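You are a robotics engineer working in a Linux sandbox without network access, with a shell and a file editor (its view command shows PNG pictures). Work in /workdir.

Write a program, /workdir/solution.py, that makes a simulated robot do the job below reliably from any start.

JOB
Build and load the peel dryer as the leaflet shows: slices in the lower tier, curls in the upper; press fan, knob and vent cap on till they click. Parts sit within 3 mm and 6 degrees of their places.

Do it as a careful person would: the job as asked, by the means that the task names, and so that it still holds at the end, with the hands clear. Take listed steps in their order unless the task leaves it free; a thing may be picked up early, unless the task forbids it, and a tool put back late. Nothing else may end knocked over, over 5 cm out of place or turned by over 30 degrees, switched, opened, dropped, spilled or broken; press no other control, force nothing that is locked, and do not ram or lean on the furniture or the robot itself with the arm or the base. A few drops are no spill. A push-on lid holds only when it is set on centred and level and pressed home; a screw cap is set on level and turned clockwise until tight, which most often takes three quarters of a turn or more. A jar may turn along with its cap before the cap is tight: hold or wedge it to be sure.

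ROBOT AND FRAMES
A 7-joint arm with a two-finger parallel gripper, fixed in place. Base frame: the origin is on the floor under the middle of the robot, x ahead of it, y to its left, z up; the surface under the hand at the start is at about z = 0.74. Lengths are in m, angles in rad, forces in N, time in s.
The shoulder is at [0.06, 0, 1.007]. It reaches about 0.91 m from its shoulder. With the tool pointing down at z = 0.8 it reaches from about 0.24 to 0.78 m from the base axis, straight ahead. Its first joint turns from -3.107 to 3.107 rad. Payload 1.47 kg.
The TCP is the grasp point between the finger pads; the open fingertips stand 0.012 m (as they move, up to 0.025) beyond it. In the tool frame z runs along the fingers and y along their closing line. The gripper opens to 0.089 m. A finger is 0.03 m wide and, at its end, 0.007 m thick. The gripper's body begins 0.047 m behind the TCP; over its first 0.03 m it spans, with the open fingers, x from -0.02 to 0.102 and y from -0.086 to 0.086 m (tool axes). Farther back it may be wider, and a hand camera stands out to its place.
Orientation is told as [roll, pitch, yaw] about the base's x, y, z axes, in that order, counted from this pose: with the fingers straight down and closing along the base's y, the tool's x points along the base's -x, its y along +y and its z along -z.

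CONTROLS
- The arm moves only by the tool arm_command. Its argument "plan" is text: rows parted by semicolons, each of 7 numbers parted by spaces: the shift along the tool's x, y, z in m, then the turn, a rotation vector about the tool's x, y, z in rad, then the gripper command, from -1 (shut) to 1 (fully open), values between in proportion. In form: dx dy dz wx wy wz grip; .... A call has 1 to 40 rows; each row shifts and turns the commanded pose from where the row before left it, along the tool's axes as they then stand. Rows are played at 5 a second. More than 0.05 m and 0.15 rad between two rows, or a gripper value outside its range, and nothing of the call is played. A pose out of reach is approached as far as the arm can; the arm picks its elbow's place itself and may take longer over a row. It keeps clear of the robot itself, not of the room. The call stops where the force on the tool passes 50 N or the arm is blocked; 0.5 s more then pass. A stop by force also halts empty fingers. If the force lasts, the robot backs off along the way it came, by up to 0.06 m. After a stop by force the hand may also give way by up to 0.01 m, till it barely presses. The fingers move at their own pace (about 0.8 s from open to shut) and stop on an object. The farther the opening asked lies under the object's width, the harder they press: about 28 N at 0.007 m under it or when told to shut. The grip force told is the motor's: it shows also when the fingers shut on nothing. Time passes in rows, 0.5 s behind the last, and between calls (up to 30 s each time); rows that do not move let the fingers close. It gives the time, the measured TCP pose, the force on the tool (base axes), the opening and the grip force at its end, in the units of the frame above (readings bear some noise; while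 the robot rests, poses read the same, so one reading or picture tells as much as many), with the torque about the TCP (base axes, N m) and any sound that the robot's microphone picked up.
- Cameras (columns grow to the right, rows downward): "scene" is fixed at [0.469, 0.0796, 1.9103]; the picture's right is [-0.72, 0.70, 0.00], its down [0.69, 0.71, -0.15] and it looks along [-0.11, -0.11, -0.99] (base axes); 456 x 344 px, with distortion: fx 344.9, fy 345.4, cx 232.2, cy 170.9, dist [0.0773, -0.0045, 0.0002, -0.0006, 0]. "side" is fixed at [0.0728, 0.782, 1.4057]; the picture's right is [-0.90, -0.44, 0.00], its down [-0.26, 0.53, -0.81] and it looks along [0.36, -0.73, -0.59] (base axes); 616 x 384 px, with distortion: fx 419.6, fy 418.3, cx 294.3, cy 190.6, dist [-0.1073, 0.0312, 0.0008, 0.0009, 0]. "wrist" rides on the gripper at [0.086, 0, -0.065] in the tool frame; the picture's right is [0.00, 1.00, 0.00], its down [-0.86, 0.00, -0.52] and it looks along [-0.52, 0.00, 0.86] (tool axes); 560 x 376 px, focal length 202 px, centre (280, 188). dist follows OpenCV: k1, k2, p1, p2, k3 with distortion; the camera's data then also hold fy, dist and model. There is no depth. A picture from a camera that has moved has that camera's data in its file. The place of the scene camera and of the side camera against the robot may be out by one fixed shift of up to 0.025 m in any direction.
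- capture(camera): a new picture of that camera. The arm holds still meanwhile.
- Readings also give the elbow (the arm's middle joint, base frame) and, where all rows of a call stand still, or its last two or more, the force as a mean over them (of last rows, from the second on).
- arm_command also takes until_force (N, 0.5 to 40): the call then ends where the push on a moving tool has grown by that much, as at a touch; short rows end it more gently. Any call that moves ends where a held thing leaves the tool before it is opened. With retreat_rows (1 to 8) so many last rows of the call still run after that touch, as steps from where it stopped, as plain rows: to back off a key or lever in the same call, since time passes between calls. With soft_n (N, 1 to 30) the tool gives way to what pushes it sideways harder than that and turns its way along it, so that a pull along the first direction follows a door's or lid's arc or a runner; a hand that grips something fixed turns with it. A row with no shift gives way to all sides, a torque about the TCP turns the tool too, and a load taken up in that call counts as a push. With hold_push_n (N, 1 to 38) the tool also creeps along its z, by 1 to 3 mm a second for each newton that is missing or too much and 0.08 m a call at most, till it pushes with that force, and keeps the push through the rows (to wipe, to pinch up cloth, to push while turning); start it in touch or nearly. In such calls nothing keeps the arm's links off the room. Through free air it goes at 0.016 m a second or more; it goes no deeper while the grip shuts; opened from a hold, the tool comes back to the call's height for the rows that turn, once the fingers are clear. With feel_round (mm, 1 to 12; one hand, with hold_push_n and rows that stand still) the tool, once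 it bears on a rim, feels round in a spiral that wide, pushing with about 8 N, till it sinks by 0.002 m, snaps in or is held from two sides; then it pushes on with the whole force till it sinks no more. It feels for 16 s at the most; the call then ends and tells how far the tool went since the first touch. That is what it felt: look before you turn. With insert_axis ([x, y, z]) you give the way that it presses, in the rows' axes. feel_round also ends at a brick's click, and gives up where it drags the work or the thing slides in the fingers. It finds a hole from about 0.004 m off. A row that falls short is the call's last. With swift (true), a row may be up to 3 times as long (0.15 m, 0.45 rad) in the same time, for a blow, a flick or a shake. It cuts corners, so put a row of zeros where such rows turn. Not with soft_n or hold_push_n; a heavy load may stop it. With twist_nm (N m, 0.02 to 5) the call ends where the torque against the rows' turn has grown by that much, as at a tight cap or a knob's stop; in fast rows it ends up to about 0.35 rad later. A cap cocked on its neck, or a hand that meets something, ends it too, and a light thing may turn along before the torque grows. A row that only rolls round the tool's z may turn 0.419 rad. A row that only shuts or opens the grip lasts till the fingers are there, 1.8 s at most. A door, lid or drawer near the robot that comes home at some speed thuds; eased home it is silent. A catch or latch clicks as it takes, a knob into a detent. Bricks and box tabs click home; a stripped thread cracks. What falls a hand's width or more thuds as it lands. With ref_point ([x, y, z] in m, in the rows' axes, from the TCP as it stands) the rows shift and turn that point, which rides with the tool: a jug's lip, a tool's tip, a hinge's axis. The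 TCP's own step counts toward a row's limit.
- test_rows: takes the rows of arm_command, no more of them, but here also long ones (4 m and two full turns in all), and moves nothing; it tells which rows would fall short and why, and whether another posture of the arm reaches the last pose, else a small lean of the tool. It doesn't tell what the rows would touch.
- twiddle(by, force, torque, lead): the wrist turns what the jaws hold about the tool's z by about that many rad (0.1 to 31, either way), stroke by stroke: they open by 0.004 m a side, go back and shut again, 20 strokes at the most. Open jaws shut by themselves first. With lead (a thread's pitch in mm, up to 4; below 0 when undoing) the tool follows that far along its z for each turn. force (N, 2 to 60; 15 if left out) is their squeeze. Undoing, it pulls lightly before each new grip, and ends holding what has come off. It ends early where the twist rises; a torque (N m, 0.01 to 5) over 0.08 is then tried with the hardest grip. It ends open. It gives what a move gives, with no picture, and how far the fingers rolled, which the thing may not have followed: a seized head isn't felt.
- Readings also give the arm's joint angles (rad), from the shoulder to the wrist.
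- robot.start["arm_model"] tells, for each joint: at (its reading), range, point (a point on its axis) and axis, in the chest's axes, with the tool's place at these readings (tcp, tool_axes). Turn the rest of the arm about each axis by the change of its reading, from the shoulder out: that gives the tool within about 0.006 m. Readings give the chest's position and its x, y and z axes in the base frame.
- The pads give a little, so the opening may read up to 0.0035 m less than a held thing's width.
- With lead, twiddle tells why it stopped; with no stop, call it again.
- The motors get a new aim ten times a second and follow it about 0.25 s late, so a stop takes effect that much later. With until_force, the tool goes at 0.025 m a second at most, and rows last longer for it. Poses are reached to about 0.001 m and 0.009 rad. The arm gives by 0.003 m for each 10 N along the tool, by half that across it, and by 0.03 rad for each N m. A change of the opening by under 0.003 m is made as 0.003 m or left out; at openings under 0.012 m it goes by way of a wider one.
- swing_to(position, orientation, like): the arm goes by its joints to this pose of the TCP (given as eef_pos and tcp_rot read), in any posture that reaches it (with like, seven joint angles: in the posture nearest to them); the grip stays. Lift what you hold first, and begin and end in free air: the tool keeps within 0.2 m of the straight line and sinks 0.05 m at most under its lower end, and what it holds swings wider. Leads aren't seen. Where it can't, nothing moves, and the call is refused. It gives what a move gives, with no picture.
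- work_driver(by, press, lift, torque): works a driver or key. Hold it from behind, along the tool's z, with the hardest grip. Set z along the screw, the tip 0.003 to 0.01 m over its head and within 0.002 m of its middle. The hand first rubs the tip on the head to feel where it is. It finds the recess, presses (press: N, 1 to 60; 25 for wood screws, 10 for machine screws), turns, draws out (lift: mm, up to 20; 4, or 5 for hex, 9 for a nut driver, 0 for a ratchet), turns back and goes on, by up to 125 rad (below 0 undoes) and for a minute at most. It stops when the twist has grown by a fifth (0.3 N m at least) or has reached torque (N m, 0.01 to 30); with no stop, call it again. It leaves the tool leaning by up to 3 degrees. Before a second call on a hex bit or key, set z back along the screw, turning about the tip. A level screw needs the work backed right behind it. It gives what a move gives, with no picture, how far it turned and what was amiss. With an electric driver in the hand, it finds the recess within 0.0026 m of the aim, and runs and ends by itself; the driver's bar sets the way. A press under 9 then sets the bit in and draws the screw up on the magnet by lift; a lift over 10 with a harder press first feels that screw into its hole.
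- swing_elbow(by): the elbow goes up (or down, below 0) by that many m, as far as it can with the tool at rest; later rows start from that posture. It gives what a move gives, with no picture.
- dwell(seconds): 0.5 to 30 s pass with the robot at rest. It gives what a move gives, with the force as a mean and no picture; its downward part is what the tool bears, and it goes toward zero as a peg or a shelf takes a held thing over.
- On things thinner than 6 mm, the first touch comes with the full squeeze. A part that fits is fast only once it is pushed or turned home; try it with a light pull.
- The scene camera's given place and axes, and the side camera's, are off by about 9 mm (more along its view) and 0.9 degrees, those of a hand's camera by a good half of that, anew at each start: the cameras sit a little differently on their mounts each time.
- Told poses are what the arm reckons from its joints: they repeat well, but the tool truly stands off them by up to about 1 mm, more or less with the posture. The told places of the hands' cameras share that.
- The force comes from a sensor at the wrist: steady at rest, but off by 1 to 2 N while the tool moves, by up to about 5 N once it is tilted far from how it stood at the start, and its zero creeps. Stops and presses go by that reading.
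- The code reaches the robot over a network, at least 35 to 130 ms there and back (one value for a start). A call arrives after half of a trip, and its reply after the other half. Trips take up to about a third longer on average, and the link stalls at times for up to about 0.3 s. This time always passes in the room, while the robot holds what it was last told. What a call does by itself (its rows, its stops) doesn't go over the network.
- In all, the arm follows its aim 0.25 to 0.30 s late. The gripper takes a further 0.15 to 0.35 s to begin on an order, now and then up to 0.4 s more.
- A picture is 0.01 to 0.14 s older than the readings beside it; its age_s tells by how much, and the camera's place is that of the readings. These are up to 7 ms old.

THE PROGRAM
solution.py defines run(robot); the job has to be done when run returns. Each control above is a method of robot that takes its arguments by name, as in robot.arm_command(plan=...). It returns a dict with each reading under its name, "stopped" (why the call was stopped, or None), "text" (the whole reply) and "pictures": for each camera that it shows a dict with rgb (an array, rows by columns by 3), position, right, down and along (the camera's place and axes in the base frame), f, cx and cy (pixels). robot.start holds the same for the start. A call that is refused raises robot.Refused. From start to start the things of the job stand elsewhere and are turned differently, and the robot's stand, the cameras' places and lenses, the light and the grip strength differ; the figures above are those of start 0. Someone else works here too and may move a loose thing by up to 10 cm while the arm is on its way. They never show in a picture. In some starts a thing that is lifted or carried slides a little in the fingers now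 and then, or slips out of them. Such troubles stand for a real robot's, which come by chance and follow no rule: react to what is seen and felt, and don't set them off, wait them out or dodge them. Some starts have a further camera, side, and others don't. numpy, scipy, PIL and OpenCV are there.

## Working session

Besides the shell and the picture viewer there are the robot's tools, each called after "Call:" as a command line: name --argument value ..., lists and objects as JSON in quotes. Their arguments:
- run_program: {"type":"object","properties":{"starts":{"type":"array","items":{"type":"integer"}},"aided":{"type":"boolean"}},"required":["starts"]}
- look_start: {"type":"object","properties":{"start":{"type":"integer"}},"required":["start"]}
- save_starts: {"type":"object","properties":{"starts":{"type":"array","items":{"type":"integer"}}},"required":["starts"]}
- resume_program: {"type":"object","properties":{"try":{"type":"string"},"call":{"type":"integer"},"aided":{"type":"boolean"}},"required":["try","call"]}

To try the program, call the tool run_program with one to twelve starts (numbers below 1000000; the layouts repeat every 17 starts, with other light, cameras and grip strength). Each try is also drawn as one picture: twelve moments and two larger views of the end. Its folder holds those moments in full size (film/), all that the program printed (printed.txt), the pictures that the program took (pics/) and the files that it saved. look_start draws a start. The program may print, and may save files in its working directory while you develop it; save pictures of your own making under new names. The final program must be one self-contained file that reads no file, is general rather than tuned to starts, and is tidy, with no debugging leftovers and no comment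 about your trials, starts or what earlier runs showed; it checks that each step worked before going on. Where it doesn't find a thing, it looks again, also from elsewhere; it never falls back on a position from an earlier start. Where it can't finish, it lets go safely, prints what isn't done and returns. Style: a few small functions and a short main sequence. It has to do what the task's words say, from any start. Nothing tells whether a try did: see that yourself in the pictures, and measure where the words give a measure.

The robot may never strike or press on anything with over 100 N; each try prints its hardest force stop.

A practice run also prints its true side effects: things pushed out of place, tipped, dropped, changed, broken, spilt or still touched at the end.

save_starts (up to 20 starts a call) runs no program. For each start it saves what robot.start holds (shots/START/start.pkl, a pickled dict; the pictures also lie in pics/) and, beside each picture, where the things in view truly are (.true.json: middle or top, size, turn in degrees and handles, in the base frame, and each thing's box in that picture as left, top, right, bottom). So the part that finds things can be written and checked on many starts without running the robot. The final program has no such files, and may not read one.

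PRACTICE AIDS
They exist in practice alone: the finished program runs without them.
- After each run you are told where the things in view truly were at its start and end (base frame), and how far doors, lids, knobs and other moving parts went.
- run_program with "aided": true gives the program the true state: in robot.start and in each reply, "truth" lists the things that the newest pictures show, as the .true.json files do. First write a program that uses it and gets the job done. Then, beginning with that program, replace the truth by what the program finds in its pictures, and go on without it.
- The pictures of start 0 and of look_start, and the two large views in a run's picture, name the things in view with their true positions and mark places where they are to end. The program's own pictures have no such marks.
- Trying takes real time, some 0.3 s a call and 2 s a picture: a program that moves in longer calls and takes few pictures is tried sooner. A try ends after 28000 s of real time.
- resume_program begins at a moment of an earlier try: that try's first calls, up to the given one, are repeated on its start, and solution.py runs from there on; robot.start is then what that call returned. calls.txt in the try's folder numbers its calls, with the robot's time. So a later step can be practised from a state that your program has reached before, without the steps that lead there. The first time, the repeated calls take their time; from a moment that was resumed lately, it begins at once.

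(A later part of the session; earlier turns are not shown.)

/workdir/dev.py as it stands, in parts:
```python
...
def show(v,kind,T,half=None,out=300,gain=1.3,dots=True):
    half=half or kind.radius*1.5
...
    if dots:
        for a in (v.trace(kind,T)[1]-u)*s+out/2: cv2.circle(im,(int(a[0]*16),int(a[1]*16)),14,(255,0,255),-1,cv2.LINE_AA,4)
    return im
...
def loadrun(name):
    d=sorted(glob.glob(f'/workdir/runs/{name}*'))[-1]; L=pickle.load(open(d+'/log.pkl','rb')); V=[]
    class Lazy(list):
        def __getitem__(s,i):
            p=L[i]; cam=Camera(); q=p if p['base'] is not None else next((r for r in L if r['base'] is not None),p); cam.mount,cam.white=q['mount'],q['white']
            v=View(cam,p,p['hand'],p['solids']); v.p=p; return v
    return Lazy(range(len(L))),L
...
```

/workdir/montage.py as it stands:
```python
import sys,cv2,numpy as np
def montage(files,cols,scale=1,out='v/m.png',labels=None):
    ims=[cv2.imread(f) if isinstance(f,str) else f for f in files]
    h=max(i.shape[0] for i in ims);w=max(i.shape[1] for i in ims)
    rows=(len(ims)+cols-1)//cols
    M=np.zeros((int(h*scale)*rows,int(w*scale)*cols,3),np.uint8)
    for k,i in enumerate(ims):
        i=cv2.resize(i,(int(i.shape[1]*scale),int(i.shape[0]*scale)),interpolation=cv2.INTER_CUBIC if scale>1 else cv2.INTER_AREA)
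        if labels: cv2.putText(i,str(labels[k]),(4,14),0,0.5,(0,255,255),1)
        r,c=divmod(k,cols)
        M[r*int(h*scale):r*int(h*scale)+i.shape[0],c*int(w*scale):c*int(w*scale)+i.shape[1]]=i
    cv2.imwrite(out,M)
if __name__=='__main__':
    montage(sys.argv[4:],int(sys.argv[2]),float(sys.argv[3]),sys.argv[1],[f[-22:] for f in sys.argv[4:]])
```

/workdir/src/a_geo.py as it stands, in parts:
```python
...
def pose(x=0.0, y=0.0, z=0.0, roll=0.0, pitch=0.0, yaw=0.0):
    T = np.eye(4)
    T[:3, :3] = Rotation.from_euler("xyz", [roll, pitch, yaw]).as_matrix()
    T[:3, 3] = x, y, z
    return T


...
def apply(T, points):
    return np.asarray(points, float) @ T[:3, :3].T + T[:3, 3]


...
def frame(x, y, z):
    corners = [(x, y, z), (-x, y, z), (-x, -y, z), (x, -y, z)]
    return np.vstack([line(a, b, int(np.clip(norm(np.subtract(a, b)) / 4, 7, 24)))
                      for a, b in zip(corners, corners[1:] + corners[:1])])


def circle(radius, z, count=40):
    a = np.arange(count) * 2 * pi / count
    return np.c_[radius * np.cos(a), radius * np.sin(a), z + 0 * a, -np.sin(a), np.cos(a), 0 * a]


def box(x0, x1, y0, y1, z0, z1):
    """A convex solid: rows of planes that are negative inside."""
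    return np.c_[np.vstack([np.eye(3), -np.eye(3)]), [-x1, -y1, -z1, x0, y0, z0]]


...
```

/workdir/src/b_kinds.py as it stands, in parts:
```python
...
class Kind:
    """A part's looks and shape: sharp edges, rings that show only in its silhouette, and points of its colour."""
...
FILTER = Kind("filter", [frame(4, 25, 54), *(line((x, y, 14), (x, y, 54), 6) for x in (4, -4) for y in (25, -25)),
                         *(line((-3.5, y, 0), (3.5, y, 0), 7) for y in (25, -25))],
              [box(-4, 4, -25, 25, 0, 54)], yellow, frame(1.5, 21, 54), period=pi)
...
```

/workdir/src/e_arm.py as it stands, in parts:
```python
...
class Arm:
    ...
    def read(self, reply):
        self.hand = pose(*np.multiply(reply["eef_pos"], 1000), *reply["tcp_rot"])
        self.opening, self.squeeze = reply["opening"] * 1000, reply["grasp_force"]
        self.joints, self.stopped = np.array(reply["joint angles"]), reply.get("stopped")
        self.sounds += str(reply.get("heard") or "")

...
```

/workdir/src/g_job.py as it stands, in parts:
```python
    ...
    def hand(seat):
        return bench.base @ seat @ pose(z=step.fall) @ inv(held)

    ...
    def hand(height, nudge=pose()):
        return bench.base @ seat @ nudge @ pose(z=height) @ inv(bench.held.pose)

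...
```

```bash
cd /workdir && cat src/g_job.py debug.py build.sh step.sh dev.py
```

```text
# ---------------------------------------------------------------- planning

SPINS = np.arange(24) * pi / 12
HOVER = 14
RETRIES = 6


def grip_pose(step, spin, lean, offset, rise):
    """The hand's pose on a part, with the fingers' low corner at the wanted height."""
    corner = np.copysign(min(15 * np.cos(lean), 1.5 / np.tan(abs(lean) + 1e-6)), lean)
    return (pose(yaw=spin) @ pose(corner + offset, 0, step.tips + rise, pitch=lean)
            @ pose(-np.copysign(15, lean), 0, fingertip(step.width)))


def spread(step, taking):
    """The opening with which the fingers come to a part or leave it."""
    return step.width + ((10 if step.soft else 16) if taking else (4.5 if step.soft else 9))


def top_view(kind, hand):
    return hand @ pose(50, 0, 200 if kind.radius > 50 else 150)


def seat_view(hand):
    return pose(z=80) @ hand @ pose(30)


def crowding(points, poses, solids):
    """A cost that grows as the hand comes near to things."""
    room = min(clearance(apply(T, points), solids) for T in poses)
    return np.inf if room < 0.2 else 6 / min(room, 12) - 0.5


def awkwardness(hand):
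    """A cost for leaning the hand and for turning its camera toward the robot."""
    return 6 * np.arccos(min(hand[2, 2], 1)) + 0.3 * (1 + np.cos(numbers(hand)[5] - bearing(hand)))


def cheapest(options, extra):
    """Of (cost, choice) pairs, the one that is cheapest with the extra cost added."""
    best = (np.inf, None)
    for cost, choice in sorted(options, key=lambda option: option[0]):
        if cost >= best[0]:
            break
        best = min(best, (cost + extra(choice, best[0] - cost), choice), key=lambda option: option[0])
    return best


def plan_seat(bench, step, held, seats):
    """The cost, and the seat turned as it suits the hand, for a part that sits in the hand at held."""
    points, solids = hand_points(spread(step, False)), bench.obstacles()

    def hand(seat):
        return bench.base @ seat @ pose(z=step.fall) @ inv(held)

    def extra(seat, limit):
        T = hand(seat)
        cost = crowding(points, [T, pose(z=15) @ T, T @ pose(z=25)], solids)
        return cost if cost < limit and bench.arm.reaches(T, seat_view(T)) else np.inf

    turns = np.arange(0, 2 * pi - 0.01, step.kind.period) if step.kind.period else SPINS
    return cheapest([(awkwardness(hand(seat @ pose(yaw=turn))), seat @ pose(yaw=turn)) for seat in seats for turn in turns], extra)


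def plan_grip(bench, step, part, seats, steady):
    """The hand's pose on the part that serves best both to take it and to seat it."""
    level = part.pose[2, 2] > 0.99
    floor = box(-2000, 2000, -2000, 2000, 0, min(part.pose[2, 3] - 8, TABLE) if level else TABLE + 8)
    points, solids, seating = hand_points(spread(step, True)), bench.obstacles(but=part) + [floor], {}

    def extra(choice, limit):
        T = part.pose @ grip_pose(step, *choice)
        if not bench.arm.reaches(T, pose(z=90) @ T, top_view(step.kind, T)):
            return np.inf
        cost = crowding(points, [T, T @ pose(z=20), T @ pose(z=45), pose(z=50) @ T, top_view(step.kind, T)], solids)
        shape = (choice[0] * bool(step.kind.period), *choice[1:])
        if cost < limit and shape not in seating:
            seating[shape] = plan_seat(bench, step, inv(grip_pose(step, *shape)), seats)[0]
        return cost + seating.get(shape, np.inf)

    def cost(choice):
        T = part.pose @ grip_pose(step, *choice)
        return awkwardness(T) + 0.5 * choice[3] + steady * angle(T, bench.arm.hand)

    spins = (pi / 2, -pi / 2) if step.kind is FILTER else SPINS
    leans = radians([0, 10, 20, 30, 37, 44, 50, -10, -20, -30])
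    choice = cheapest([(cost(choice), choice) for choice in product(spins, leans, step.offsets, (0, 2))], extra)[1]
    if choice is None:
        raise Trouble(f"there is no way to grip the {step.kind.name}")
    return grip_pose(step, *choice)


# ---------------------------------------------------------------- the work

def find(bench, step, seats):
    """Goes to look down on a part of the step's kind. Returns the part and the picture."""
    for _ in range(6):
        parts = [thing for thing in bench.loose if thing.kind is step.kind]
        if not parts:
            bench.survey()
            continue
        part = min(parts, key=lambda thing: (thing.score < 0.6, apart(thing.pose, bench.base)))
        bench.travel(top_view(step.kind, part.pose @ plan_grip(bench, step, part, seats, 0)))
        view = bench.look()
        bench.refresh([view], 150)
        for thing in bench.loose:
            if thing.kind is step.kind and apart(thing.pose, part.pose) < 15:
                return thing, view
    raise Trouble(f"no {step.kind.name} was found")


def close(arm, step):
    """Shuts the fingers on the part: firmly, or on food just enough to hold it."""
    if not step.soft:
        arm.grip(step.width - 8)
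        return abs(arm.opening - step.width) < 4
    for under in (2, 3, 4, 5):
        arm.grip(step.width - under)
        if arm.squeeze > 2:
            return True
        arm.grip(step.width + 4)
    return False


def take(bench, step, seats):
    arm = bench.arm
    part, top = find(bench, step, seats)
    arm.grip(spread(step, True))
    bench.travel(part.pose @ plan_grip(bench, step, part, seats, 1) @ pose(z=45))
    views = [view.behind(bench.dryer()) for view in (top, bench.look())]
    part.pose = settle(step.kind, part.pose, views, (0, -4, 4)).pose
    if likeness(step.kind, part.pose, views[1:]) < 0.4:
        raise Trouble(f"the {step.kind.name} has moved")
    hand = part.pose @ plan_grip(bench, step, part, seats, 3)
    bench.travel(hand @ pose(z=35))
    if not arm.move(hand, 2.5, until_force=5):
        arm.move(arm.hand @ pose(z=1.5))
        if norm((arm.hand - hand)[:3, 3]) > 6:
            raise Trouble(f"the fingers met something on the way to the {step.kind.name}")
    if not close(arm, step):
        raise Trouble(f"the fingers missed the {step.kind.name}")
    bench.loose.remove(part)
    bench.held, bench.origin = Thing(step.kind, inv(arm.hand) @ part.pose), part.pose
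    if not (arm.move(pose(z=25) @ arm.aim, 5) and arm.move(pose(z=max(TABLE + 60 - part.pose[2, 3], 35)) @ arm.aim)):
        raise Trouble(f"the {step.kind.name} did not lift")


def let_go(bench, step):
    arm = bench.arm
    arm.grip(max(spread(step, False), arm.opening + 4))
    bench.held = None
    arm.move(arm.aim @ pose(z=25), 5)
    arm.move(pose(z=40) @ arm.aim)


def nudges():
    """Sideways shifts to try in turn where a part does not go in."""
    yield from (pose(), pose())
    for k in range(1, 15):
        yield pose(*0.6 * np.sqrt(k) * np.array([np.cos(2.4 * k), np.sin(2.4 * k)]))


def seat_part(bench, step, seats):
    """Carries the held part to a seat, sets it in and lets go."""
    arm = bench.arm

    def hand(height, nudge=pose()):
        return bench.base @ seat @ nudge @ pose(z=height) @ inv(bench.held.pose)

    for _ in range(3):
        seat, was = plan_seat(bench, step, bench.held.pose, seats)[1], bench.base
        if seat is None:
            raise Trouble(f"the {step.kind.name} cannot be seated as it is held")
        bench.travel(seat_view(hand(step.fall)))
        above = bench.look()
        bench.watch_held([above])
        bench.track([above])
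        if apart(was, bench.base) < 10:
            break
    for nudge in nudges():
        arm.move(hand(step.entry + HOVER), 5, until_force=4)
        near = bench.look()
        bench.watch_held([near])
        bench.track([above, near])
        arm.move(hand(step.entry + 3, nudge), 2, until_force=3)
        arm.move(hand(step.fall or -4, nudge), 0.6, until_force=3)
        if step.kind.radius > 50:
            bench.watch_held([bench.look()])
        sunk = apply(inv(bench.base @ seat) @ arm.hand @ bench.held.pose, step.kind.bounds)[:, 2] - step.kind.bounds[:, 2]
        if sunk.max() < step.fall + (3.5 if step.clicks else 2.5):
            return let_go(bench, step)
        arm.move(pose(z=step.entry + 4 - sunk.min()) @ arm.aim, 4)
    raise Trouble(f"the {step.kind.name} does not go in")


def inspect(bench, step):
    """Looks the dryer over. Returns the step's parts that sit right; those that do not count as loose again."""
    kind, middle = step.kind, np.mean(step.seats, axis=0)
    spot = pose(*(bench.base @ middle)[:3, 3], yaw=bearing(bench.base) + pi)
    views = bench.look_from([spot @ pose(50, 0, 150, pitch=0.2), spot @ pose(-35, 0, 120, pitch=0.2)])
    if kind not in (TIER, LID):
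        bench.track(views)
    views, found = [view.behind(bench.dryer()) for view in views], []
    starts = [bench.base @ seat for seat in step.seats] + [T for view in views[:1] for T in view.search(kind, bench.base @ middle, 75)]
    for thing in sorted((settle(kind, T, views, (0, 4, 8)) for T in starts), key=lambda thing: -thing.score):
        if thing.score > SURE and all(apart(thing.pose, other.pose) > kind.radius for other in found):
            found.append(thing)
    bench.loose = [thing for thing in bench.loose if thing.kind is not kind or apart(thing.pose, bench.base @ middle) > 75]
    right = []
    for thing in found:
        seat = min(step.seats, key=lambda seat: apart(bench.base @ seat, thing.pose))
        error = inv(bench.base @ seat) @ thing.pose
        sunk = apply(error, kind.bounds)[:, 2] - kind.bounds[:, 2]
        if apart(error, pose()) < (2.2 if step.soft else 5) and np.abs(sunk).max() < 4:
            right.append(Thing(kind, seat))
        else:
            bench.loose.append(thing)
    return right


def press_home(bench, step):
    """Presses on the part's top with shut fingers, harder by stages, until it clicks."""
    arm, top = bench.arm, bench.base @ step.seats[0] @ pose(z=step.clicks + fingertip(0))
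    points, solids = hand_points(0), bench.obstacles()
    hand = cheapest([(awkwardness(top @ pose(yaw=spin)), top @ pose(yaw=spin)) for spin in SPINS],
                    lambda T, _: crowding(points, [T], solids) if arm.reaches(T, T @ pose(z=60)) else np.inf)[1]
    if hand is None:
        raise Trouble(f"the {step.kind.name} cannot be reached to press it")
    arm.grip(0)
    bench.travel(hand @ pose(z=60))
    arm.move(hand @ pose(z=6), 5, until_force=5)
    arm.move(hand @ pose(z=-4), 0.8, until_force=4)
    for force in (12, 20, 26, 31, 36):
        if "snap" not in arm.sounds:
            arm.push(force)
    arm.move(hand @ pose(z=60), 6)
    arm.grip(60)


def recover(bench, step):
    """Sets down what the hand holds where it came from, and takes the hand clear."""
    arm = bench.arm
    if bench.held and arm.opening > arm.asked + (0.5 if step.soft else 2):
        back = bench.origin @ inv(bench.held.pose)
        arm.move(pose(z=40) @ arm.aim)
        bench.travel(pose(z=70) @ back)
        arm.move(pose(z=12) @ back, 5, until_force=4)
        arm.move(pose(z=-5) @ back, 0.8, until_force=2)
        bench.loose.append(Thing(step.kind, arm.hand @ bench.held.pose))
    elif bench.held:
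        bench.loose.append(Thing(step.kind, bench.origin))
    let_go(bench, step)


def carry_out(bench, step):
    """Does one step of the leaflet, trying again until it is seen to be done."""
    right, bench.arm.sounds = [], ""
    for _ in range(len(step.seats) + RETRIES):
        seats = [seat for seat in step.seats if not any(thing.pose is seat for thing in right)]
        built, bench.built = bench.built, bench.built + right
        try:
            if seats:
                take(bench, step, seats)
                seat_part(bench, step, seats)
            if step.clicks and "snap" not in bench.arm.sounds and (not seats or inspect(bench, step)):
                press_home(bench, step)
        except Trouble as trouble:
            print(f"Trying again: {trouble}.")
            recover(bench, step)
        bench.built = built
        right = inspect(bench, step)
        if len(right) == len(step.seats) and (not step.clicks or "snap" in bench.arm.sounds):
            bench.built += right
            return
    raise Trouble(f"the {step.kind.name} could not be fitted")


def run(robot):
    bench, left = Bench(robot), list(STEPS)
    try:
        bench.begin()
        while left:
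            carry_out(bench, left[0])
            left.pop(0)
        print("The dryer is built and loaded.")
    except Trouble as trouble:
        print(f"Stopped: {trouble}. Not done: {', '.join(step.kind.name for step in left)}.")


# ---- development only
import pickle, time, traceback
LOG, TRUE = [], {}
np.set_printoptions(suppress=True, linewidth=250)
def _n(T): return (numbers(T) * [1, 1, 1, 57.3, 57.3, 57.3]).round(1).tolist()
_out = open('log.txt', 'w')
def say(*a): print(*a, file=_out, flush=True)
def _wrap(owner, name, after=None, before=None):
    get = (lambda: owner[name]) if isinstance(owner, dict) else (lambda: getattr(owner, name))
    f = get()
    def g(*a, **k):
        state = before(*a, **k) if before else None
        try: r = f(*a, **k)
        except Trouble as t:
            say('   !!', name, t); raise
        if after: after(r, state, *a, **k)
        return r
    owner.__setitem__(name, g) if isinstance(owner, dict) else setattr(owner, name, g)
CALLS = [0]
def _read(r, s, arm, reply):
    arm.last = reply; CALLS[0] += 1
    if reply.get('heard') or reply.get('stopped'): say('      heard', reply.get('heard'), 'stopped', reply.get('stopped'), reply['force'], reply.get('torque'))
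_wrap(Arm, 'read', _read)
def _look(v, s, b):
    CALLS[0] += 1
    v.index = len(LOG)
    LOG.append(dict(rgb=(v.image * 255).round().astype(np.uint8), f=v.focal, cx=v.centre[0], cy=v.centre[1], hand=v.hand, opening=b.arm.opening, solids=v.solids,
                    base=b.base, held=b.held and (b.held.kind.name, b.held.pose), built=[(t.kind.name, t.pose) for t in b.built],
                    loose=[(t.kind.name, t.pose, t.score) for t in b.loose], mount=b.camera.mount, white=b.camera.white, leaflet=b.leaflet))
    say('    pic', v.index, 'call', CALLS[0] - 1, 't', b.arm.last['time'], _n(v.hand))
_wrap(Bench, 'look', _look)
_wrap(Bench, 'travel')
_wrap(Bench, 'refresh', lambda r, s, b, v, span: say('    loose', [(t.kind.name, *t.pose[:3, 3].round().astype(int).tolist(), round(np.degrees(np.arccos(min(1, t.pose[2, 2])))), round(float(t.score), 2)) for t in b.loose if span > 200 or not any(t is o for o in s)]), lambda b, v, span: list(b.loose))
_wrap(Bench, 'begin', lambda r, s, b: say('BEGIN base', _n(b.base), 'mount', _n(inv(Camera().mount) @ b.camera.mount), 'leaflet', len(b.leaflet)))
def _track(r, s, b, views):
    top = [t for t in b.built if t.kind in (BASE, TIER, LID)][-1]
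    say('    track', top.kind.name, _n(inv(s @ top.pose) @ b.base @ top.pose), round(likeness(top.kind, b.base @ top.pose, [v.behind(b.dryer(but=top)) for v in views]), 2))
_wrap(Bench, 'track', _track, lambda b, v: b.base)
_wrap(Bench, 'watch_held', lambda r, s, b, *v: say('    held', _n(b.held.pose @ inv(s))[3:], (b.held.pose - s)[:3, 3].round(1).tolist(), round(b.held.score, 2), 'open', round(b.arm.opening, 1), b.arm.squeeze), lambda b, *v: b.held.pose)
_wrap(Arm, 'move', lambda r, s, arm, T, *a, **k: k and say('      move', a, k, r, 'left', (T - arm.hand)[:3, 3].round(1).tolist(), 'F', arm.last['force']))
_wrap(Arm, 'grip', lambda r, s, arm, o: say('      grip', round(o, 1), '->', round(arm.opening, 1), arm.squeeze))
_wrap(Arm, 'push', lambda r, s, arm, f: say('      push', f, arm.hand[:3, 3].round(1), arm.last['force']))
_wrap(globals(), 'plan_grip', lambda r, s, b, step, part, *a: say('    grip plan', _n(r), 'part', _n(part.pose), 'cpu', round(time.process_time() - s, 1)), lambda *a: time.process_time())
_wrap(globals(), 'carry_out', None, lambda b, step: say('STEP', step.kind.name))
for _name in ('take', 'seat_part', 'press_home', 'recover', 'let_go'):
    _wrap(globals(), _name, None, lambda *a, _name=_name: say('  ' + _name, 'call', CALLS[0] - 1))
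_wrap(globals(), 'inspect', lambda r, s, b, step: say('  inspect', len(r), 'right'))
RETRIES = 1
_carry = carry_out
def carry_out(bench, step):
    try: _carry(bench, step)
    except Trouble as t:
        print('SKIP', t)
        if step.kind in (TIER, LID): raise
_run = run
def run(robot):
    t = time.time()
    try: _run(robot)
    except Exception:
        say(traceback.format_exc()); print(traceback.format_exc()[-600:])
    finally:
        pickle.dump(LOG, open('log.pkl', 'wb')); print('real', round(time.time() - t), 'cpu', round(time.process_time()), 'pics', len(LOG))
cd /workdir; cat src/[a-z]_*.py > solution.py; [ "$1" = final ] || cat debug.py >> solution.py; python -c "import ast;ast.parse(open('solution.py').read())"
# usage: step.sh run step [n-th] [width]
awk -v s="STEP $2" -v n=${3:-1} '/^STEP/{on=0} $0==s{c++; if(c==n)on=1} on' /workdir/runs/$1/log.txt | grep -v "    loose" | sed 's/stopped in row [0-9]*: the force on the tool changed by as much as was asked; the commanded pose now lies on the row.s line, as far along as the tool got/TOUCH/; s/heard None stopped//; s/{.until_force.: \([0-9.]*\)}/\1N/; s/, /,/g' | cut -c1-${4:-150}
import glob,time,pickle
for f in sorted(glob.glob('/workdir/src/[a-z]_*.py')): exec(compile(open(f).read(),f,'exec'))
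from montage import montage
np.set_printoptions(suppress=True,linewidth=200)
def mkview(cam,p):
    H=pose(*np.multiply(p['eef_pos'],1000),*p['tcp_rot'])
    v=View(cam,p,H,moved(hand_solids(p['opening']*1000),H)); v.name=p['name']; v.p=p; return v
def show(v,kind,T,half=None,out=300,gain=1.3,dots=True):
    half=half or kind.radius*1.5
    c=apply(T,[0,0,kind.outline[0,2]]);u=v.project(c);d=apply(inv(v.hand@v.camera.mount),c)[2];s=out/(2*half*v.focal/d)
    im=cv2.warpAffine(np.clip(v.image[...,::-1]/v.camera.white[::-1]*180*gain,0,255).astype(np.uint8),np.array([[s,0,out/2-s*u[0]],[0,s,out/2-s*u[1]]]),(out,out),flags=cv2.INTER_CUBIC)
    if dots:
        for a in (v.trace(kind,T)[1]-u)*s+out/2: cv2.circle(im,(int(a[0]*16),int(a[1]*16)),14,(255,0,255),-1,cv2.LINE_AA,4)
    return im
NAMES={'peel dryer base':BASE,'air filter':FILTER,'fan guard':GUARD,'drying tier':TIER,'mandarin slice':SLICE,'peel curl':CURL,'dryer lid':LID,'fan':FAN,'vent cap':CAP}
def truepose(t):
    T=pose(t['centre'][0]*1000,t['centre'][1]*1000,t['centre'][2]*1000-t['size'][2]*500,yaw=radians(t['yaw']))
    return T@pose(-8,24) if t['name']=='peel dryer base' else T
def loadcal(n):
    from data import DATA
    L,TR=DATA[n]; cam=Camera(); cam.mount,cam.white,B=pickle.load(open('/workdir/cal.pkl','rb'))[n]
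    V=[mkview(cam,p) for p in L]
    for v in V: v.solids=v.solids+moved(BASE.solids,B)
    return cam,V,TR,B
KINDS={k.name:k for k in LOOSE+[BASE,LEAFLET]}
def loadrun(name):
    d=sorted(glob.glob(f'/workdir/runs/{name}*'))[-1]; L=pickle.load(open(d+'/log.pkl','rb')); V=[]
    class Lazy(list):
        def __getitem__(s,i):
            p=L[i]; cam=Camera(); q=p if p['base'] is not None else next((r for r in L if r['base'] is not None),p); cam.mount,cam.white=q['mount'],q['white']
            v=View(cam,p,p['hand'],p['solids']); v.p=p; return v
    return Lazy(range(len(L))),L
def overlay(v,things,scale=2,gain=1.2):
    im=cv2.resize(np.clip(v.p['rgb'][...,::-1]*gain,0,255).astype(np.uint8),None,fx=scale,fy=scale,interpolation=cv2.INTER_CUBIC)
    for k,T in things:
        for a in (v.trace(k,T)[1]+.5)*scale-.5: cv2.circle(im,(int(a[0]*16),int(a[1]*16)),14,(255,0,255),-1,cv2.LINE_AA,4)
    return im
def heldview(v): return v.in_hand(hand_solids(v.p['opening']))
```

```bash
cd /workdir && ls runs | tail -20; for s in 0 1 4 8; do echo == $s; sh step.sh 014_start$s filter 1 140 | head -60; done
```

```text
011_start6
011_start7
011_start8
012_start10
012_start11
012_start12
012_start13
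012_start14
012_start15
012_start16
012_start17
012_start19
012_start20
012_start23
012_start9
013_start0
014_start0
014_start1
014_start4
014_start8
== 0
STEP filter
  take call 20
    grip plan [0.0,0.0,71.8,0.0,0.0,-90.0] part [567.8,-430.2,748.2,0.0,0.0,-89.6] cpu 0.1
    pic 10 call 22 t 64.0 [517.6,-431.3,969.7,-0.1,-0.1,-179.6]
      grip 24 -> 23.7 0.1
    grip plan [0.0,0.0,71.8,0.0,0.0,-90.0] part [567.4,-431.2,747.9,0.0,0.0,-90.1] cpu 0.1
    pic 11 call 25 t 69.0 [567.3,-431.3,864.7,0.0,-0.1,179.9]
    grip plan [0.0,0.0,71.8,0.0,0.0,-90.0] part [567.4,-431.3,747.4,0.1,0.0,-90.1] cpu 0.0
      move (2.5,) 5N True left [-0.5,-0.0,0.7] F [-0.3,0.0,0.1]
      grip 0 -> 8.0 27.9
  seat_part call 30
    pic 12 call 32 t 81.6 [435.7,-98.4,921.6,0.3,0.0,-178.5]
    held [-0.0,-0.1,1.0] [0.1,0.3,-0.0] 0.48 open 8.0 28.0
    track base [-0.1,-0.1,0.3,0.0,0.0,-0.1] 0.85
      move (5,) 4N True left [0.3,0.0,-0.0] F [-0.3,0.1,-0.1]
    pic 13 call 34 t 85.3 [465.5,-97.9,862.7,-0.1,0.2,-179.5]
    held [-0.0,-0.0,-0.0] [-0.0,0.1,-0.0] 0.5 open 8.0 27.3
    track base [0.1,-0.0,0.3,0.0,-0.0,0.0] 0.88
      move (2,) 3N True left [0.5,-0.2,0.7] F [-0.1,0.2,-0.2]
       TOUCH [-0.1,0.3,0.7] [-0.04,0.03,0.0]
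      move (0.6,) 3N False left [0.3,-0.1,-7.7] F [-0.1,0.3,0.7]
      move (5,) 4N True left [-0.3,-0.6,0.3] F [-0.3,0.3,-0.4]
    pic 14 call 39 t 91.8 [466.0,-97.3,862.8,0.3,0.0,-179.5]
    held [-0.0,-0.0,0.0] [0.1,0.0,-0.0] 0.48 open 8.0 28.5
    track base [0.0,0.0,-0.1,0.0,-0.0,-0.0] 0.89
      move (2,) 3N True left [-0.1,-0.3,-0.4] F [-0.1,0.2,-0.1]
       TOUCH [-0.1,0.0,0.3] [-0.01,-0.03,0.0]
      move (0.6,) 3N False left [-0.2,-0.3,-7.6] F [-0.1,0.0,0.3]
      move (5,) 4N True left [-0.5,-0.5,-0.7] F [-0.1,0.6,-0.2]
    pic 15 call 44 t 98.4 [466.2,-97.4,863.7,0.5,0.4,-179.4]
    held [-0.0,-0.0,0.0] [0.0,-0.0,-0.0] 0.5 open 8.0 27.5
    track base [0.0,-0.0,-0.2,-0.0,-0.0,0.0] 0.88
      move (2,) 3N True left [-0.2,-0.5,0.3] F [-0.1,0.2,-0.2]
       TOUCH [-0.4,0.0,0.5] [0.02,-0.02,0.01]
      move (0.6,) 3N False left [0.2,0.4,-7.9] F [-0.4,0.0,0.5]
      move (5,) 4N True left [-0.6,-0.4,0.2] F [-0.4,0.3,-0.4]
    pic 16 call 49 t 104.7 [466.4,-97.5,862.7,0.3,-0.2,-179.0]
    held [0.0,-0.0,-0.0] [0.1,-0.0,-0.0] 0.49 open 8.0 27.7
    track base [0.0,-0.1,0.4,0.1,-0.0,-0.1] 0.89
      move (2,) 3N True left [-0.2,-0.4,0.8] F [-0.4,0.0,-0.2]
       TOUCH [-0.4,0.2,0.5] [-0.03,-0.02,0.01]
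      move (0.6,) 3N False left [-0.7,-0.6,-7.5] F [-0.4,0.2,0.5]
      move (5,) 4N True left [0.3,0.1,-0.3] F [-0.6,0.0,-0.4]
    pic 17 call 54 t 111.1 [465.2,-98.0,863.6,0.3,0.5,-179.5]
    held [-0.0,-0.0,0.0] [0.0,0.0,-0.0] 0.5 open 8.0 27.8
    track base [0.0,0.2,-0.0,-0.0,0.0,0.0] 0.88
      move (2,) 3N True left [0.3,0.3,-0.3] F [-0.4,-0.1,-0.1]
       TOUCH [-0.4,0.3,0.5] [-0.04,-0.04,-0.01]
      move (0.6,) 3N False left [-0.4,0.4,-7.2] F [-0.4,0.3,0.5]
      move (5,) 4N True left [0.1,-0.3,0.0] F [-0.2,0.2,-0.3]
    pic 18 call 59 t 117.7 [465.5,-97.6,863.3,0.3,0.6,-179.4]
    held [0.0,-0.0,-0.0] [0.1,0.0,-0.0] 0.5 open 8.0 27.7
    track base [-0.1,0.1,-0.3,0.0,0.0,0.0] 0.88
      move (2,) 3N True left [0.2,-0.3,1.0] F [-0.3,0.0,-0.3]
       TOUCH [-0.5,0.1,0.6] [-0.01,-0.03,0.0]
      move (0.6,) 3N False left [0.4,0.0,-7.6] F [-0.5,0.1,0.6]
      move (5,) 4N True left [0.0,-0.5,0.2] F [-0.4,0.1,-0.4]
    pic 19 call 64 t 124.1 [465.7,-97.3,862.8,0.3,0.6,-179.5]
    held [0.0,-0.0,0.0] [0.2,0.1,-0.1] 0.5 open 8.0 28.8
    track base [-0.0,-0.0,0.0,0.0,0.0,-0.0] 0.89
== 1
STEP filter
  take call 20
    grip plan [0.0,0.0,71.8,0.0,0.0,-90.0] part [741.4,131.6,747.8,0.0,0.0,-44.8] cpu 0.1
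    pic 10 call 22 t 66.4 [706.5,95.8,968.9,-0.2,0.1,-135.0]
      grip 24 -> 23.5 0.1
    grip plan [0.0,0.0,71.8,0.0,0.0,-90.0] part [741.5,132.1,747.5,0.0,-0.0,-44.8] cpu 0.1
    pic 11 call 25 t 72.0 [741.0,132.5,865.2,-0.2,0.2,-134.9]
    grip plan [0.0,0.0,71.8,0.0,0.0,-90.0] part [741.7,131.9,747.1,0.1,0.0,-44.8] cpu 0.1
      move (2.5,) 5N True left [0.3,0.4,-0.7] F [0.0,0.3,-0.2]
      grip 0 -> 8.1 27.8
  seat_part call 30
    pic 12 call 32 t 85.5 [447.9,299.9,921.4,-0.2,0.1,-134.9]
    held [0.0,0.0,0.6] [0.7,0.3,0.0] 0.32 open 8.1 27.7
    track base [0.2,-0.6,0.3,0.0,0.0,0.0] 0.81
      move (5,) 4N True left [-0.3,-0.7,0.1] F [-0.3,0.6,-0.5]
    pic 13 call 34 t 89.2 [469.9,322.0,862.7,-0.2,0.1,-135.4]
   !! watch_held the filter is not seen in the fingers
   !! seat_part the filter is not seen in the fingers
  recover call 34
      move (5,) 4N True left [-0.1,-0.3,-1.9] F [-1.1,-0.1,3.2]
       TOUCH [-0.3,0.0,0.3] [-0.01,-0.01,0.02]
      move (0.8,) 2N False left [0.0,-0.2,-18.9] F [-0.3,0.0,0.3]
  let_go call 38
      grip 17 -> 16.8 0.0
    pic 14 call 43 t 105.2 [434.5,285.3,894.4,0.0,11.4,-133.4]
    pic 15 call 45 t 106.7 [493.2,347.2,863.6,-0.1,11.2,-133.5]
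    track base [0.2,0.3,0.1,0.0,-0.0,-0.0] 0.84
  inspect 0 right
  take call 45
    grip plan [0.0,0.0,71.8,0.0,0.0,-90.0] part [741.8,132.1,761.0,0.1,-0.1,-44.7] cpu 0.1
    pic 16 call 47 t 109.4 [705.7,96.0,982.8,0.2,0.2,-134.7]
      grip 24 -> 24.1 0.1
    grip plan [0.0,0.0,71.8,0.0,0.0,-90.0] part [741.3,131.2,747.8,0.0,-0.0,-44.6] cpu 0.0
    pic 17 call 50 t 113.7 [741.1,131.0,864.0,-0.1,-0.1,-134.7]
    grip plan [0.0,0.0,71.8,0.0,0.0,-90.0] part [741.5,130.9,746.8,0.0,0.0,-44.8] cpu 0.1
      move (2.5,) 5N True left [-0.1,-0.3,-1.1] F [-0.2,0.3,0.0]
      grip 0 -> 8.1 28.1
  seat_part call 55
    pic 18 call 57 t 126.2 [448.1,300.0,921.8,0.0,0.0,-134.6]
    held [0.0,0.0,0.5] [0.5,0.2,0.0] 0.32 open 8.1 27.8
    track base [-0.3,-0.3,-0.4,0.0,0.0,0.0] 0.81
      move (5,) 4N True left [-0.2,-0.3,-0.3] F [0.0,0.2,-0.3]
    pic 19 call 59 t 129.8 [470.0,322.0,862.4,0.0,-0.1,-135.2]
    held [1.0,-1.4,0.7] [4.9,0.9,-11.9] 0.39 open 8.1 27.8
    track base [-0.1,-0.1,-0.2,0.0,0.0,-0.1] 0.84
      move (2,) 3N True left [-0.4,0.0,-0.5] F [-0.2,0.3,-0.5]
      move (0.6,) 3N True left [-0.7,-0.2,-0.3] F [0.1,0.6,-0.2]
  let_go call 61
      grip 17 -> 16.8 0.1
    pic 20 call 66 t 141.5 [434.4,284.6,893.6,0.0,11.3,-133.2]
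    pic 21 call 68 t 142.9 [493.2,346.8,863.9,-0.1,11.3,-133.2]
    track base [0.1,0.4,0.0,-0.0,0.0,-0.0] 0.84
  inspect 0 right
   !! carry_out the filter could not be fitted
== 4
STEP filter
  take call 20
    grip plan [-0.0,2.0,74.0,0.0,10.0,-90.0] part [773.8,93.9,747.6,0.0,0.0,-45.7] cpu 0.2
    pic 10 call 22 t 65.1 [721.6,42.5,959.6,-0.2,9.9,-135.8]
      grip 24 -> 23.7 0.1
    grip plan [-0.0,2.0,74.0,0.0,10.0,-90.0] part [773.7,94.1,747.6,0.0,0.0,-45.6] cpu 0.1
    pic 11 call 25 t 70.2 [769.3,90.3,865.7,-0.1,9.8,-135.6]
    grip plan [-0.0,2.0,74.0,0.0,10.0,-90.0] part [773.9,94.0,747.6,0.1,0.0,-45.6] cpu 0.1
      move (2.5,) 5N True left [0.1,-0.5,0.1] F [-0.1,-0.1,0.0]
      grip 0 -> 8.1 27.5
  seat_part call 30
    pic 12 call 32 t 82.3 [307.0,301.5,917.4,-0.2,9.9,-141.4]
    held [0.4,0.9,-0.8] [0.1,0.5,-0.0] 0.82 open 8.1 27.8
    track base [0.2,0.1,-0.4,-0.0,-0.1,0.1] 0.89
      move (5,) 4N True left [0.7,-0.3,0.2] F [-0.1,-0.2,-0.3]
    pic 13 call 34 t 85.6 [330.2,321.1,863.5,-0.4,9.2,-140.4]
    held [-0.0,-0.0,0.4] [0.1,-0.4,-0.1] 0.71 open 8.1 27.9
    track base [-0.3,0.0,0.4,-0.1,0.0,-0.1] 0.9
      move (2,) 3N True left [0.2,-0.2,0.2] F [-0.2,-0.1,-0.1]
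       TOUCH [-0.2,-0.1,0.5] [0.02,-0.03,0.0]
      move (0.6,) 3N False left [0.6,0.2,-7.9] F [-0.2,-0.1,0.5]
      move (5,) 4N True left [-0.8,-0.4,-0.3] F [-0.5,-0.1,-0.4]
    pic 14 call 39 t 91.4 [332.2,320.7,864.5,-0.4,9.2,-140.9]
    held [0.0,-0.0,0.1] [0.0,0.0,-0.0] 0.67 open 8.1 28.0
    track base [-0.0,-0.0,0.1,-0.0,0.0,-0.0] 0.89
      move (2,) 3N True left [-0.4,-0.2,0.3] F [-0.6,-0.1,-0.2]
       TOUCH [-0.1,0.2,0.4] [0.05,-0.04,-0.01]
      move (0.6,) 3N False left [-0.2,-0.6,-4.2] F [-0.1,0.2,0.4]
      move (5,) 4N True left [-0.3,-0.0,0.4] F [-0.3,-0.2,-0.3]
    pic 15 call 44 t 98.4 [331.7,320.3,863.9,-0.9,8.9,-140.9]
    held [0.0,-0.0,-0.0] [0.1,0.0,-0.0] 0.68 open 8.1 27.8
    track base [0.1,-0.1,-0.2,0.0,-0.0,0.1] 0.9
      move (2,) 3N True left [-0.4,0.6,-0.0] F [-0.3,-0.2,-0.3]
       TOUCH [0.0,-0.1,0.3] [0.05,-0.06,0.02]
      move (0.6,) 3N False left [-0.6,-0.1,-4.3] F [0.0,-0.1,0.3]
      move (5,) 4N True left [0.5,0.5,-0.4] F [-0.5,-0.1,-0.5]
    pic 16 call 49 t 105.5 [330.8,319.8,864.5,-0.6,9.5,-140.9]
    held [0.0,-0.0,0.0] [0.1,0.0,-0.0] 0.66 open 8.1 28.0
    track base [0.0,-0.0,0.2,-0.0,0.0,-0.0] 0.89
      move (2,) 3N True left [1.0,0.0,0.7] F [-0.3,-0.1,-0.3]
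       TOUCH [-0.3,0.0,0.3] [0.03,-0.04,0.0]
      move (0.6,) 3N False left [0.4,-0.6,-7.8] F [-0.3,0.0,0.3]
      move (5,) 4N True left [-0.2,0.4,0.0] F [-0.4,-0.1,-0.4]
    pic 17 call 54 t 111.3 [331.5,320.0,864.4,-0.4,9.1,-141.4]
    held [-0.0,-0.0,0.1] [0.1,-0.0,-0.0] 0.75 open 8.1 27.6
    track base [-0.1,-0.0,-0.1,-0.0,0.0,-0.1] 0.89
      move (2,) 3N True left [-0.1,-0.3,-0.5] F [-0.4,0.0,-0.3]
       TOUCH [-0.4,-0.2,0.5] [0.04,-0.05,0.01]
      move (0.6,) 3N False left [0.1,0.0,-8.2] F [-0.4,-0.2,0.5]
      move (5,) 4N True left [0.4,-0.1,-0.3] F [-0.5,-0.2,-0.4]
    pic 18 call 59 t 117.1 [331.0,320.4,864.7,-0.6,9.6,-141.4]
    held [-0.4,-0.6,-0.1] [1.3,-0.2,-0.7] 0.8 open 8.1 27.8
    track base [0.1,0.2,0.1,-0.0,-0.0,-0.0] 0.89
      move (2,) 3N True left [0.4,-0.2,0.8] F [-0.3,0.0,-0.2]
       TOUCH [-0.2,0.1,0.4] [0.02,-0.02,0.01]
      move (0.6,) 3N False left [-0.1,-0.3,-7.2] F [-0.2,0.1,0.4]
      move (5,) 4N True left [-0.2,0.0,-0.2] F [-0.5,-0.1,-0.4]
    pic 19 call 64 t 122.9 [331.5,320.8,865.6,-0.1,9.7,-141.2]
    held [-0.0,-0.0,0.2] [0.0,0.0,-0.0] 0.76 open 8.1 28.0
    track base [-0.0,-0.1,-0.0,-0.0,-0.0,0.1] 0.9
== 8
STEP filter
  take call 20
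    grip plan [0.0,-8.0,75.2,0.0,44.0,-90.0] part [883.5,132.8,747.9,-0.0,-0.0,-44.9] cpu 0.2
    pic 10 call 22 t 65.4 [779.1,29.2,895.9,-0.1,44.2,-134.6]
      grip 24 -> 24.0 0.1
    grip plan [0.0,-8.0,75.2,0.0,44.0,-90.0] part [883.0,134.5,747.6,0.0,-0.0,-44.5] cpu 0.2
    pic 11 call 25 t 70.6 [855.6,107.1,855.7,0.0,43.7,-134.3]
   !! take the filter has moved
  recover call 25
  let_go call 25
      grip 28.0 -> 28.0 0.0
    pic 12 call 30 t 77.4 [561.7,292.9,894.2,-0.2,11.7,-142.6]
    pic 13 call 32 t 79.5 [628.8,343.9,863.8,0.0,11.5,-142.5]
    track base [-0.4,-0.1,0.1,-0.0,-0.0,-0.0] 0.9
  inspect 0 right
  take call 32
    grip plan [0.0,-8.0,75.2,0.0,44.0,-90.0] part [882.4,133.9,748.5,0.0,0.0,-44.7] cpu 0.1
    pic 14 call 34 t 83.2 [778.9,28.7,897.2,0.1,44.1,-134.6]
      grip 24 -> 24.0 0.1
    grip plan [0.0,-8.0,75.2,0.0,44.0,-90.0] part [883.0,132.2,748.2,-0.0,0.0,-44.2] cpu 0.2
    pic 15 call 37 t 88.5 [856.0,103.4,856.3,0.0,44.1,-134.1]
    grip plan [0.0,-8.0,75.2,0.0,44.0,-90.0] part [883.6,132.6,746.8,-0.0,-0.0,-44.5] cpu 0.1
      move (2.5,) 5N True left [0.7,-0.2,-0.1] F [-1.5,-0.7,-0.4]
      grip 0 -> 8.0 28.2
  seat_part call 42
    pic 16 call 44 t 101.8 [582.6,299.2,903.3,0.1,44.4,-126.1]
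    held [0.1,-0.0,-0.1] [-0.1,0.0,-0.1] 0.49 open 8.0 28.1
    track base [0.1,-0.4,0.1,-0.0,-0.0,-0.1] 0.88
      move (5,) 4N True left [-0.2,-0.0,0.3] F [-1.4,-0.8,-0.8]
    pic 17 call 46 t 104.4 [595.2,315.8,865.6,0.1,44.5,-126.1]
    held [1.4,0.0,-1.4] [-0.1,-0.8,-0.0] 0.51 open 8.0 28.0
    track base [0.1,0.2,0.1,-0.0,-0.0,0.1] 0.92
      move (2,) 3N True left [-0.1,0.5,0.0] F [-1.4,-0.7,-1.0]
       TOUCH [-1.5,-0.8,-0.1] [0.15,-0.2,-0.1]
      move (0.6,) 3N False left [0.2,0.7,-7.3] F [-1.5,-0.8,-0.1]
      move (5,) 4N True left [-0.0,-0.4,0.2] F [-1.4,-0.8,-1.1]
    pic 18 call 51 t 111.0 [596.2,315.7,865.8,0.5,44.0,-124.0]
    held [-0.2,0.0,0.2] [0.0,0.1,0.0] 0.5 open 8.0 28.5
    track base [0.0,-0.3,0.0,-0.0,-0.0,0.0] 0.92
      move (2,) 3N True left [0.1,-0.5,-0.6] F [-1.5,-0.9,-0.9]
       TOUCH [-1.3,-0.9,-0.2] [0.17,-0.22,-0.08]
      move (0.6,) 3N False left [0.4,-0.3,-7.1] F [-1.3,-0.9,-0.2]
      move (5,) 4N True left [-0.5,0.3,-0.5] F [-1.5,-0.8,-1.1]
    pic 19 call 56 t 117.8 [596.5,315.0,866.5,0.1,44.5,-124.3]
    held [-0.0,-0.0,0.0] [0.0,0.1,0.0] 0.51 open 8.0 27.7
    track base [-0.1,0.2,0.0,-0.0,-0.0,-0.1] 0.92
      move (2,) 3N True left [-0.3,0.3,-0.0] F [-1.5,-0.8,-1.1]
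       TOUCH [-1.1,-0.5,-0.2] [0.21,-0.28,-0.1]
      move (0.6,) 3N False left [-0.3,0.5,-4.2] F [-1.1,-0.5,-0.2]
      move (5,) 4N True left [0.3,-0.5,-0.4] F [-1.5,-0.8,-1.0]
    pic 20 call 61 t 125.4 [595.6,316.0,866.5,0.5,44.0,-124.1]
    held [-0.4,0.0,0.4] [-0.0,-0.2,-0.0] 0.51 open 8.0 28.2
    track base [0.1,-0.1,0.1,-0.0,-0.0,0.0] 0.92
      move (2,) 3N True left [0.1,-0.0,0.0] F [-1.3,-0.8,-1.0]
       TOUCH [-1.5,-0.8,-0.1] [0.13,-0.21,-0.1]
      move (0.6,) 3N False left [0.1,-0.3,-6.8] F [-1.5,-0.8,-0.1]
      move (5,) 4N True left [-0.4,0.4,-0.4] F [-1.5,-0.8,-1.1]
    pic 21 call 66 t 132.1 [596.5,314.9,866.6,0.1,44.4,-125.5]
    held [0.5,0.0,-0.5] [-0.0,0.2,0.0] 0.53 open 8.0 27.7
    track base [0.0,0.2,-0.2,-0.0,-0.0,-0.1] 0.92
```

View /workdir/start0/pics/000_side.png

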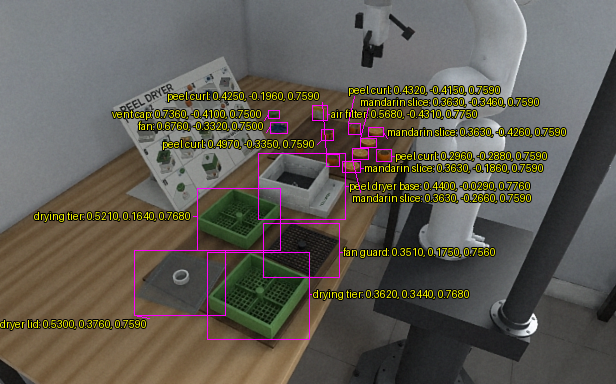

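```bash
cd /workdir && cat > t.py <<'E'
exec(open('dev.py').read())
ims=[];lab=[]
for run,idx in (('014_start1',(19,20,21)),('014_start0',(13,))):
    V,L=loadrun(run)
    for i in idx:
        v=V[i]; B=L[i]['base']
        ims.append(show(v,FILTER,B@pose(78,0,-10),half=60,out=500,dots=False)); lab.append(f'{run} {i}')
montage(ims,2,1,'v/a.png',lab)
E
python t.py; ls runs/014_start0 runs/014_start0/film; sh step.sh 014_start0 filter 1 140 | tail -32; ls v | head -50
```

```text
runs/014_start0:
calls.txt
film
film.png
log.pkl
log.txt
pics
printed.txt
solution.py

runs/014_start0/film:
00_0s.png
01_69s.png
02_107s.png
03_150s.png
04_213s.png
05_293s.png
06_372s.png
07_516s.png
08_715s.png
09_889s.png
10_1068s.png
11_1242s.png
  let_go call 116
      grip 17 -> 16.6 0.1
    pic 29 call 121 t 205.4 [415.6,-95.5,894.8,-0.1,11.5,177.2]
    pic 30 call 123 t 206.8 [500.4,-100.3,864.7,-0.2,11.3,177.1]
    track base [0.2,-0.0,-0.4,0.0,-0.0,0.1] 0.91
  inspect 0 right
  take call 123
    grip plan [0.0,0.0,71.8,0.0,0.0,-90.0] part [568.0,-431.4,760.6,0.2,-0.0,-89.9] cpu 0.1
    pic 31 call 125 t 209.5 [517.2,-431.8,982.3,-0.1,0.4,-179.9]
      grip 24 -> 24.0 0.1
    grip plan [0.0,0.0,71.8,0.0,0.0,-90.0] part [560.1,-429.8,754.9,-0.0,0.0,-90.3] cpu 0.1
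    pic 32 call 128 t 214.1 [560.5,-429.6,871.3,0.0,-0.2,179.6]
    grip plan [0.0,0.0,71.8,0.0,0.0,-90.0] part [559.5,-429.9,747.4,-0.0,0.0,-90.2] cpu 0.1
      move (2.5,) 5N True left [-0.2,-0.4,0.4] F [-0.1,-0.1,0.0]
      grip 0 -> 8.0 27.8
  seat_part call 133
    pic 33 call 135 t 226.4 [434.9,-98.5,921.3,0.1,0.0,-178.2]
    held [0.3,-0.3,0.8] [-5.6,0.3,4.5] 0.38 open 8.0 27.8
    track base [0.1,-0.3,0.3,0.0,0.0,0.0] 0.86
      move (5,) 4N True left [0.0,0.3,-0.8] F [-0.3,0.0,-0.3]
    pic 34 call 137 t 230.1 [459.1,-98.6,858.3,-0.3,0.3,-179.2]
    held [0.0,-0.0,0.0] [-0.1,-0.0,0.0] 0.38 open 8.0 27.7
    track base [-0.0,-0.0,0.1,-0.0,0.0,-0.0] 0.89
      move (2,) 3N True left [-0.1,0.2,0.9] F [-0.4,-0.1,-0.5]
      move (0.6,) 3N True left [-0.3,0.2,-0.6] F [-0.1,-0.2,1.6]
  let_go call 139
      grip 17 -> 16.6 0.0
    pic 35 call 144 t 242.4 [414.9,-96.2,894.5,0.1,11.6,177.0]
    pic 36 call 146 t 243.8 [499.9,-100.2,864.3,0.0,11.3,177.1]
    track base [0.1,0.2,-0.4,0.1,-0.0,-0.1] 0.91
  inspect 0 right
   !! carry_out the filter could not be fitted
a.png
b.png
c.png
```

View /workdir/v/a.png

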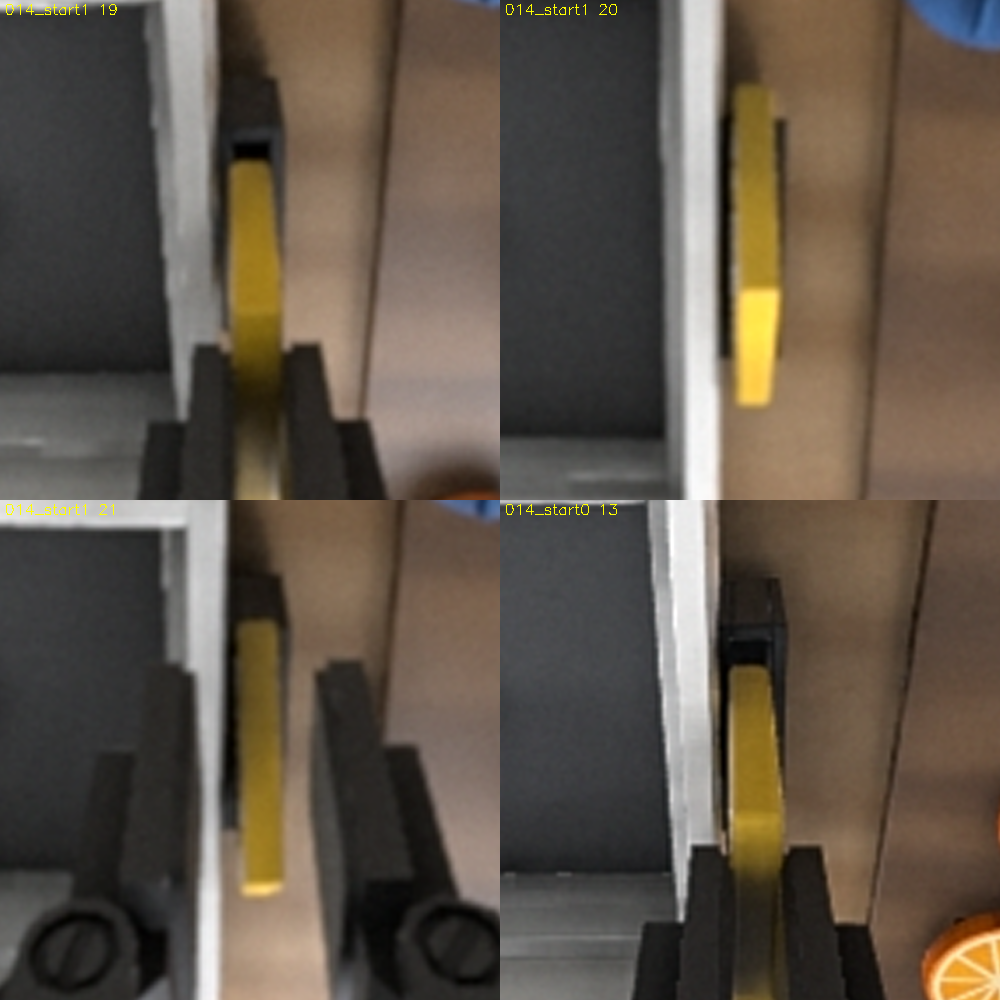

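```bash
cd /workdir && cat > t.py <<'E'
exec(open('dev.py').read())
ims=[];lab=[]
K=Kind('pocket',[apply_ for apply_ in [np.c_[apply(pose(78),frame(8,29,36)[:,:3]),frame(8,29,36)[:,3:]],np.c_[apply(pose(78),frame(5,26,36)[:,:3]),frame(5,26,36)[:,3:]]]],[box(0,1,0,1,0,1)],grey,circle(1,1))
for run,idx in (('014_start0',(6,7,8,9,1,2,3,10)),):
    V,L=loadrun(run); B=L[10]['base']
    for i in idx:
        v=V[i]; v.solids=[]
        e=apply(inv(B),(v.hand@v.camera.mount)[:3,3])
        ims.append(show(v,FILTER,B@pose(78,0,-30),half=50,out=400,dots=False,gain=2)); lab.append(f'{i} {e.round()}')
montage(ims,4,1,'v/a.png',lab)
E
python t.py
```

```text
(no output)
```

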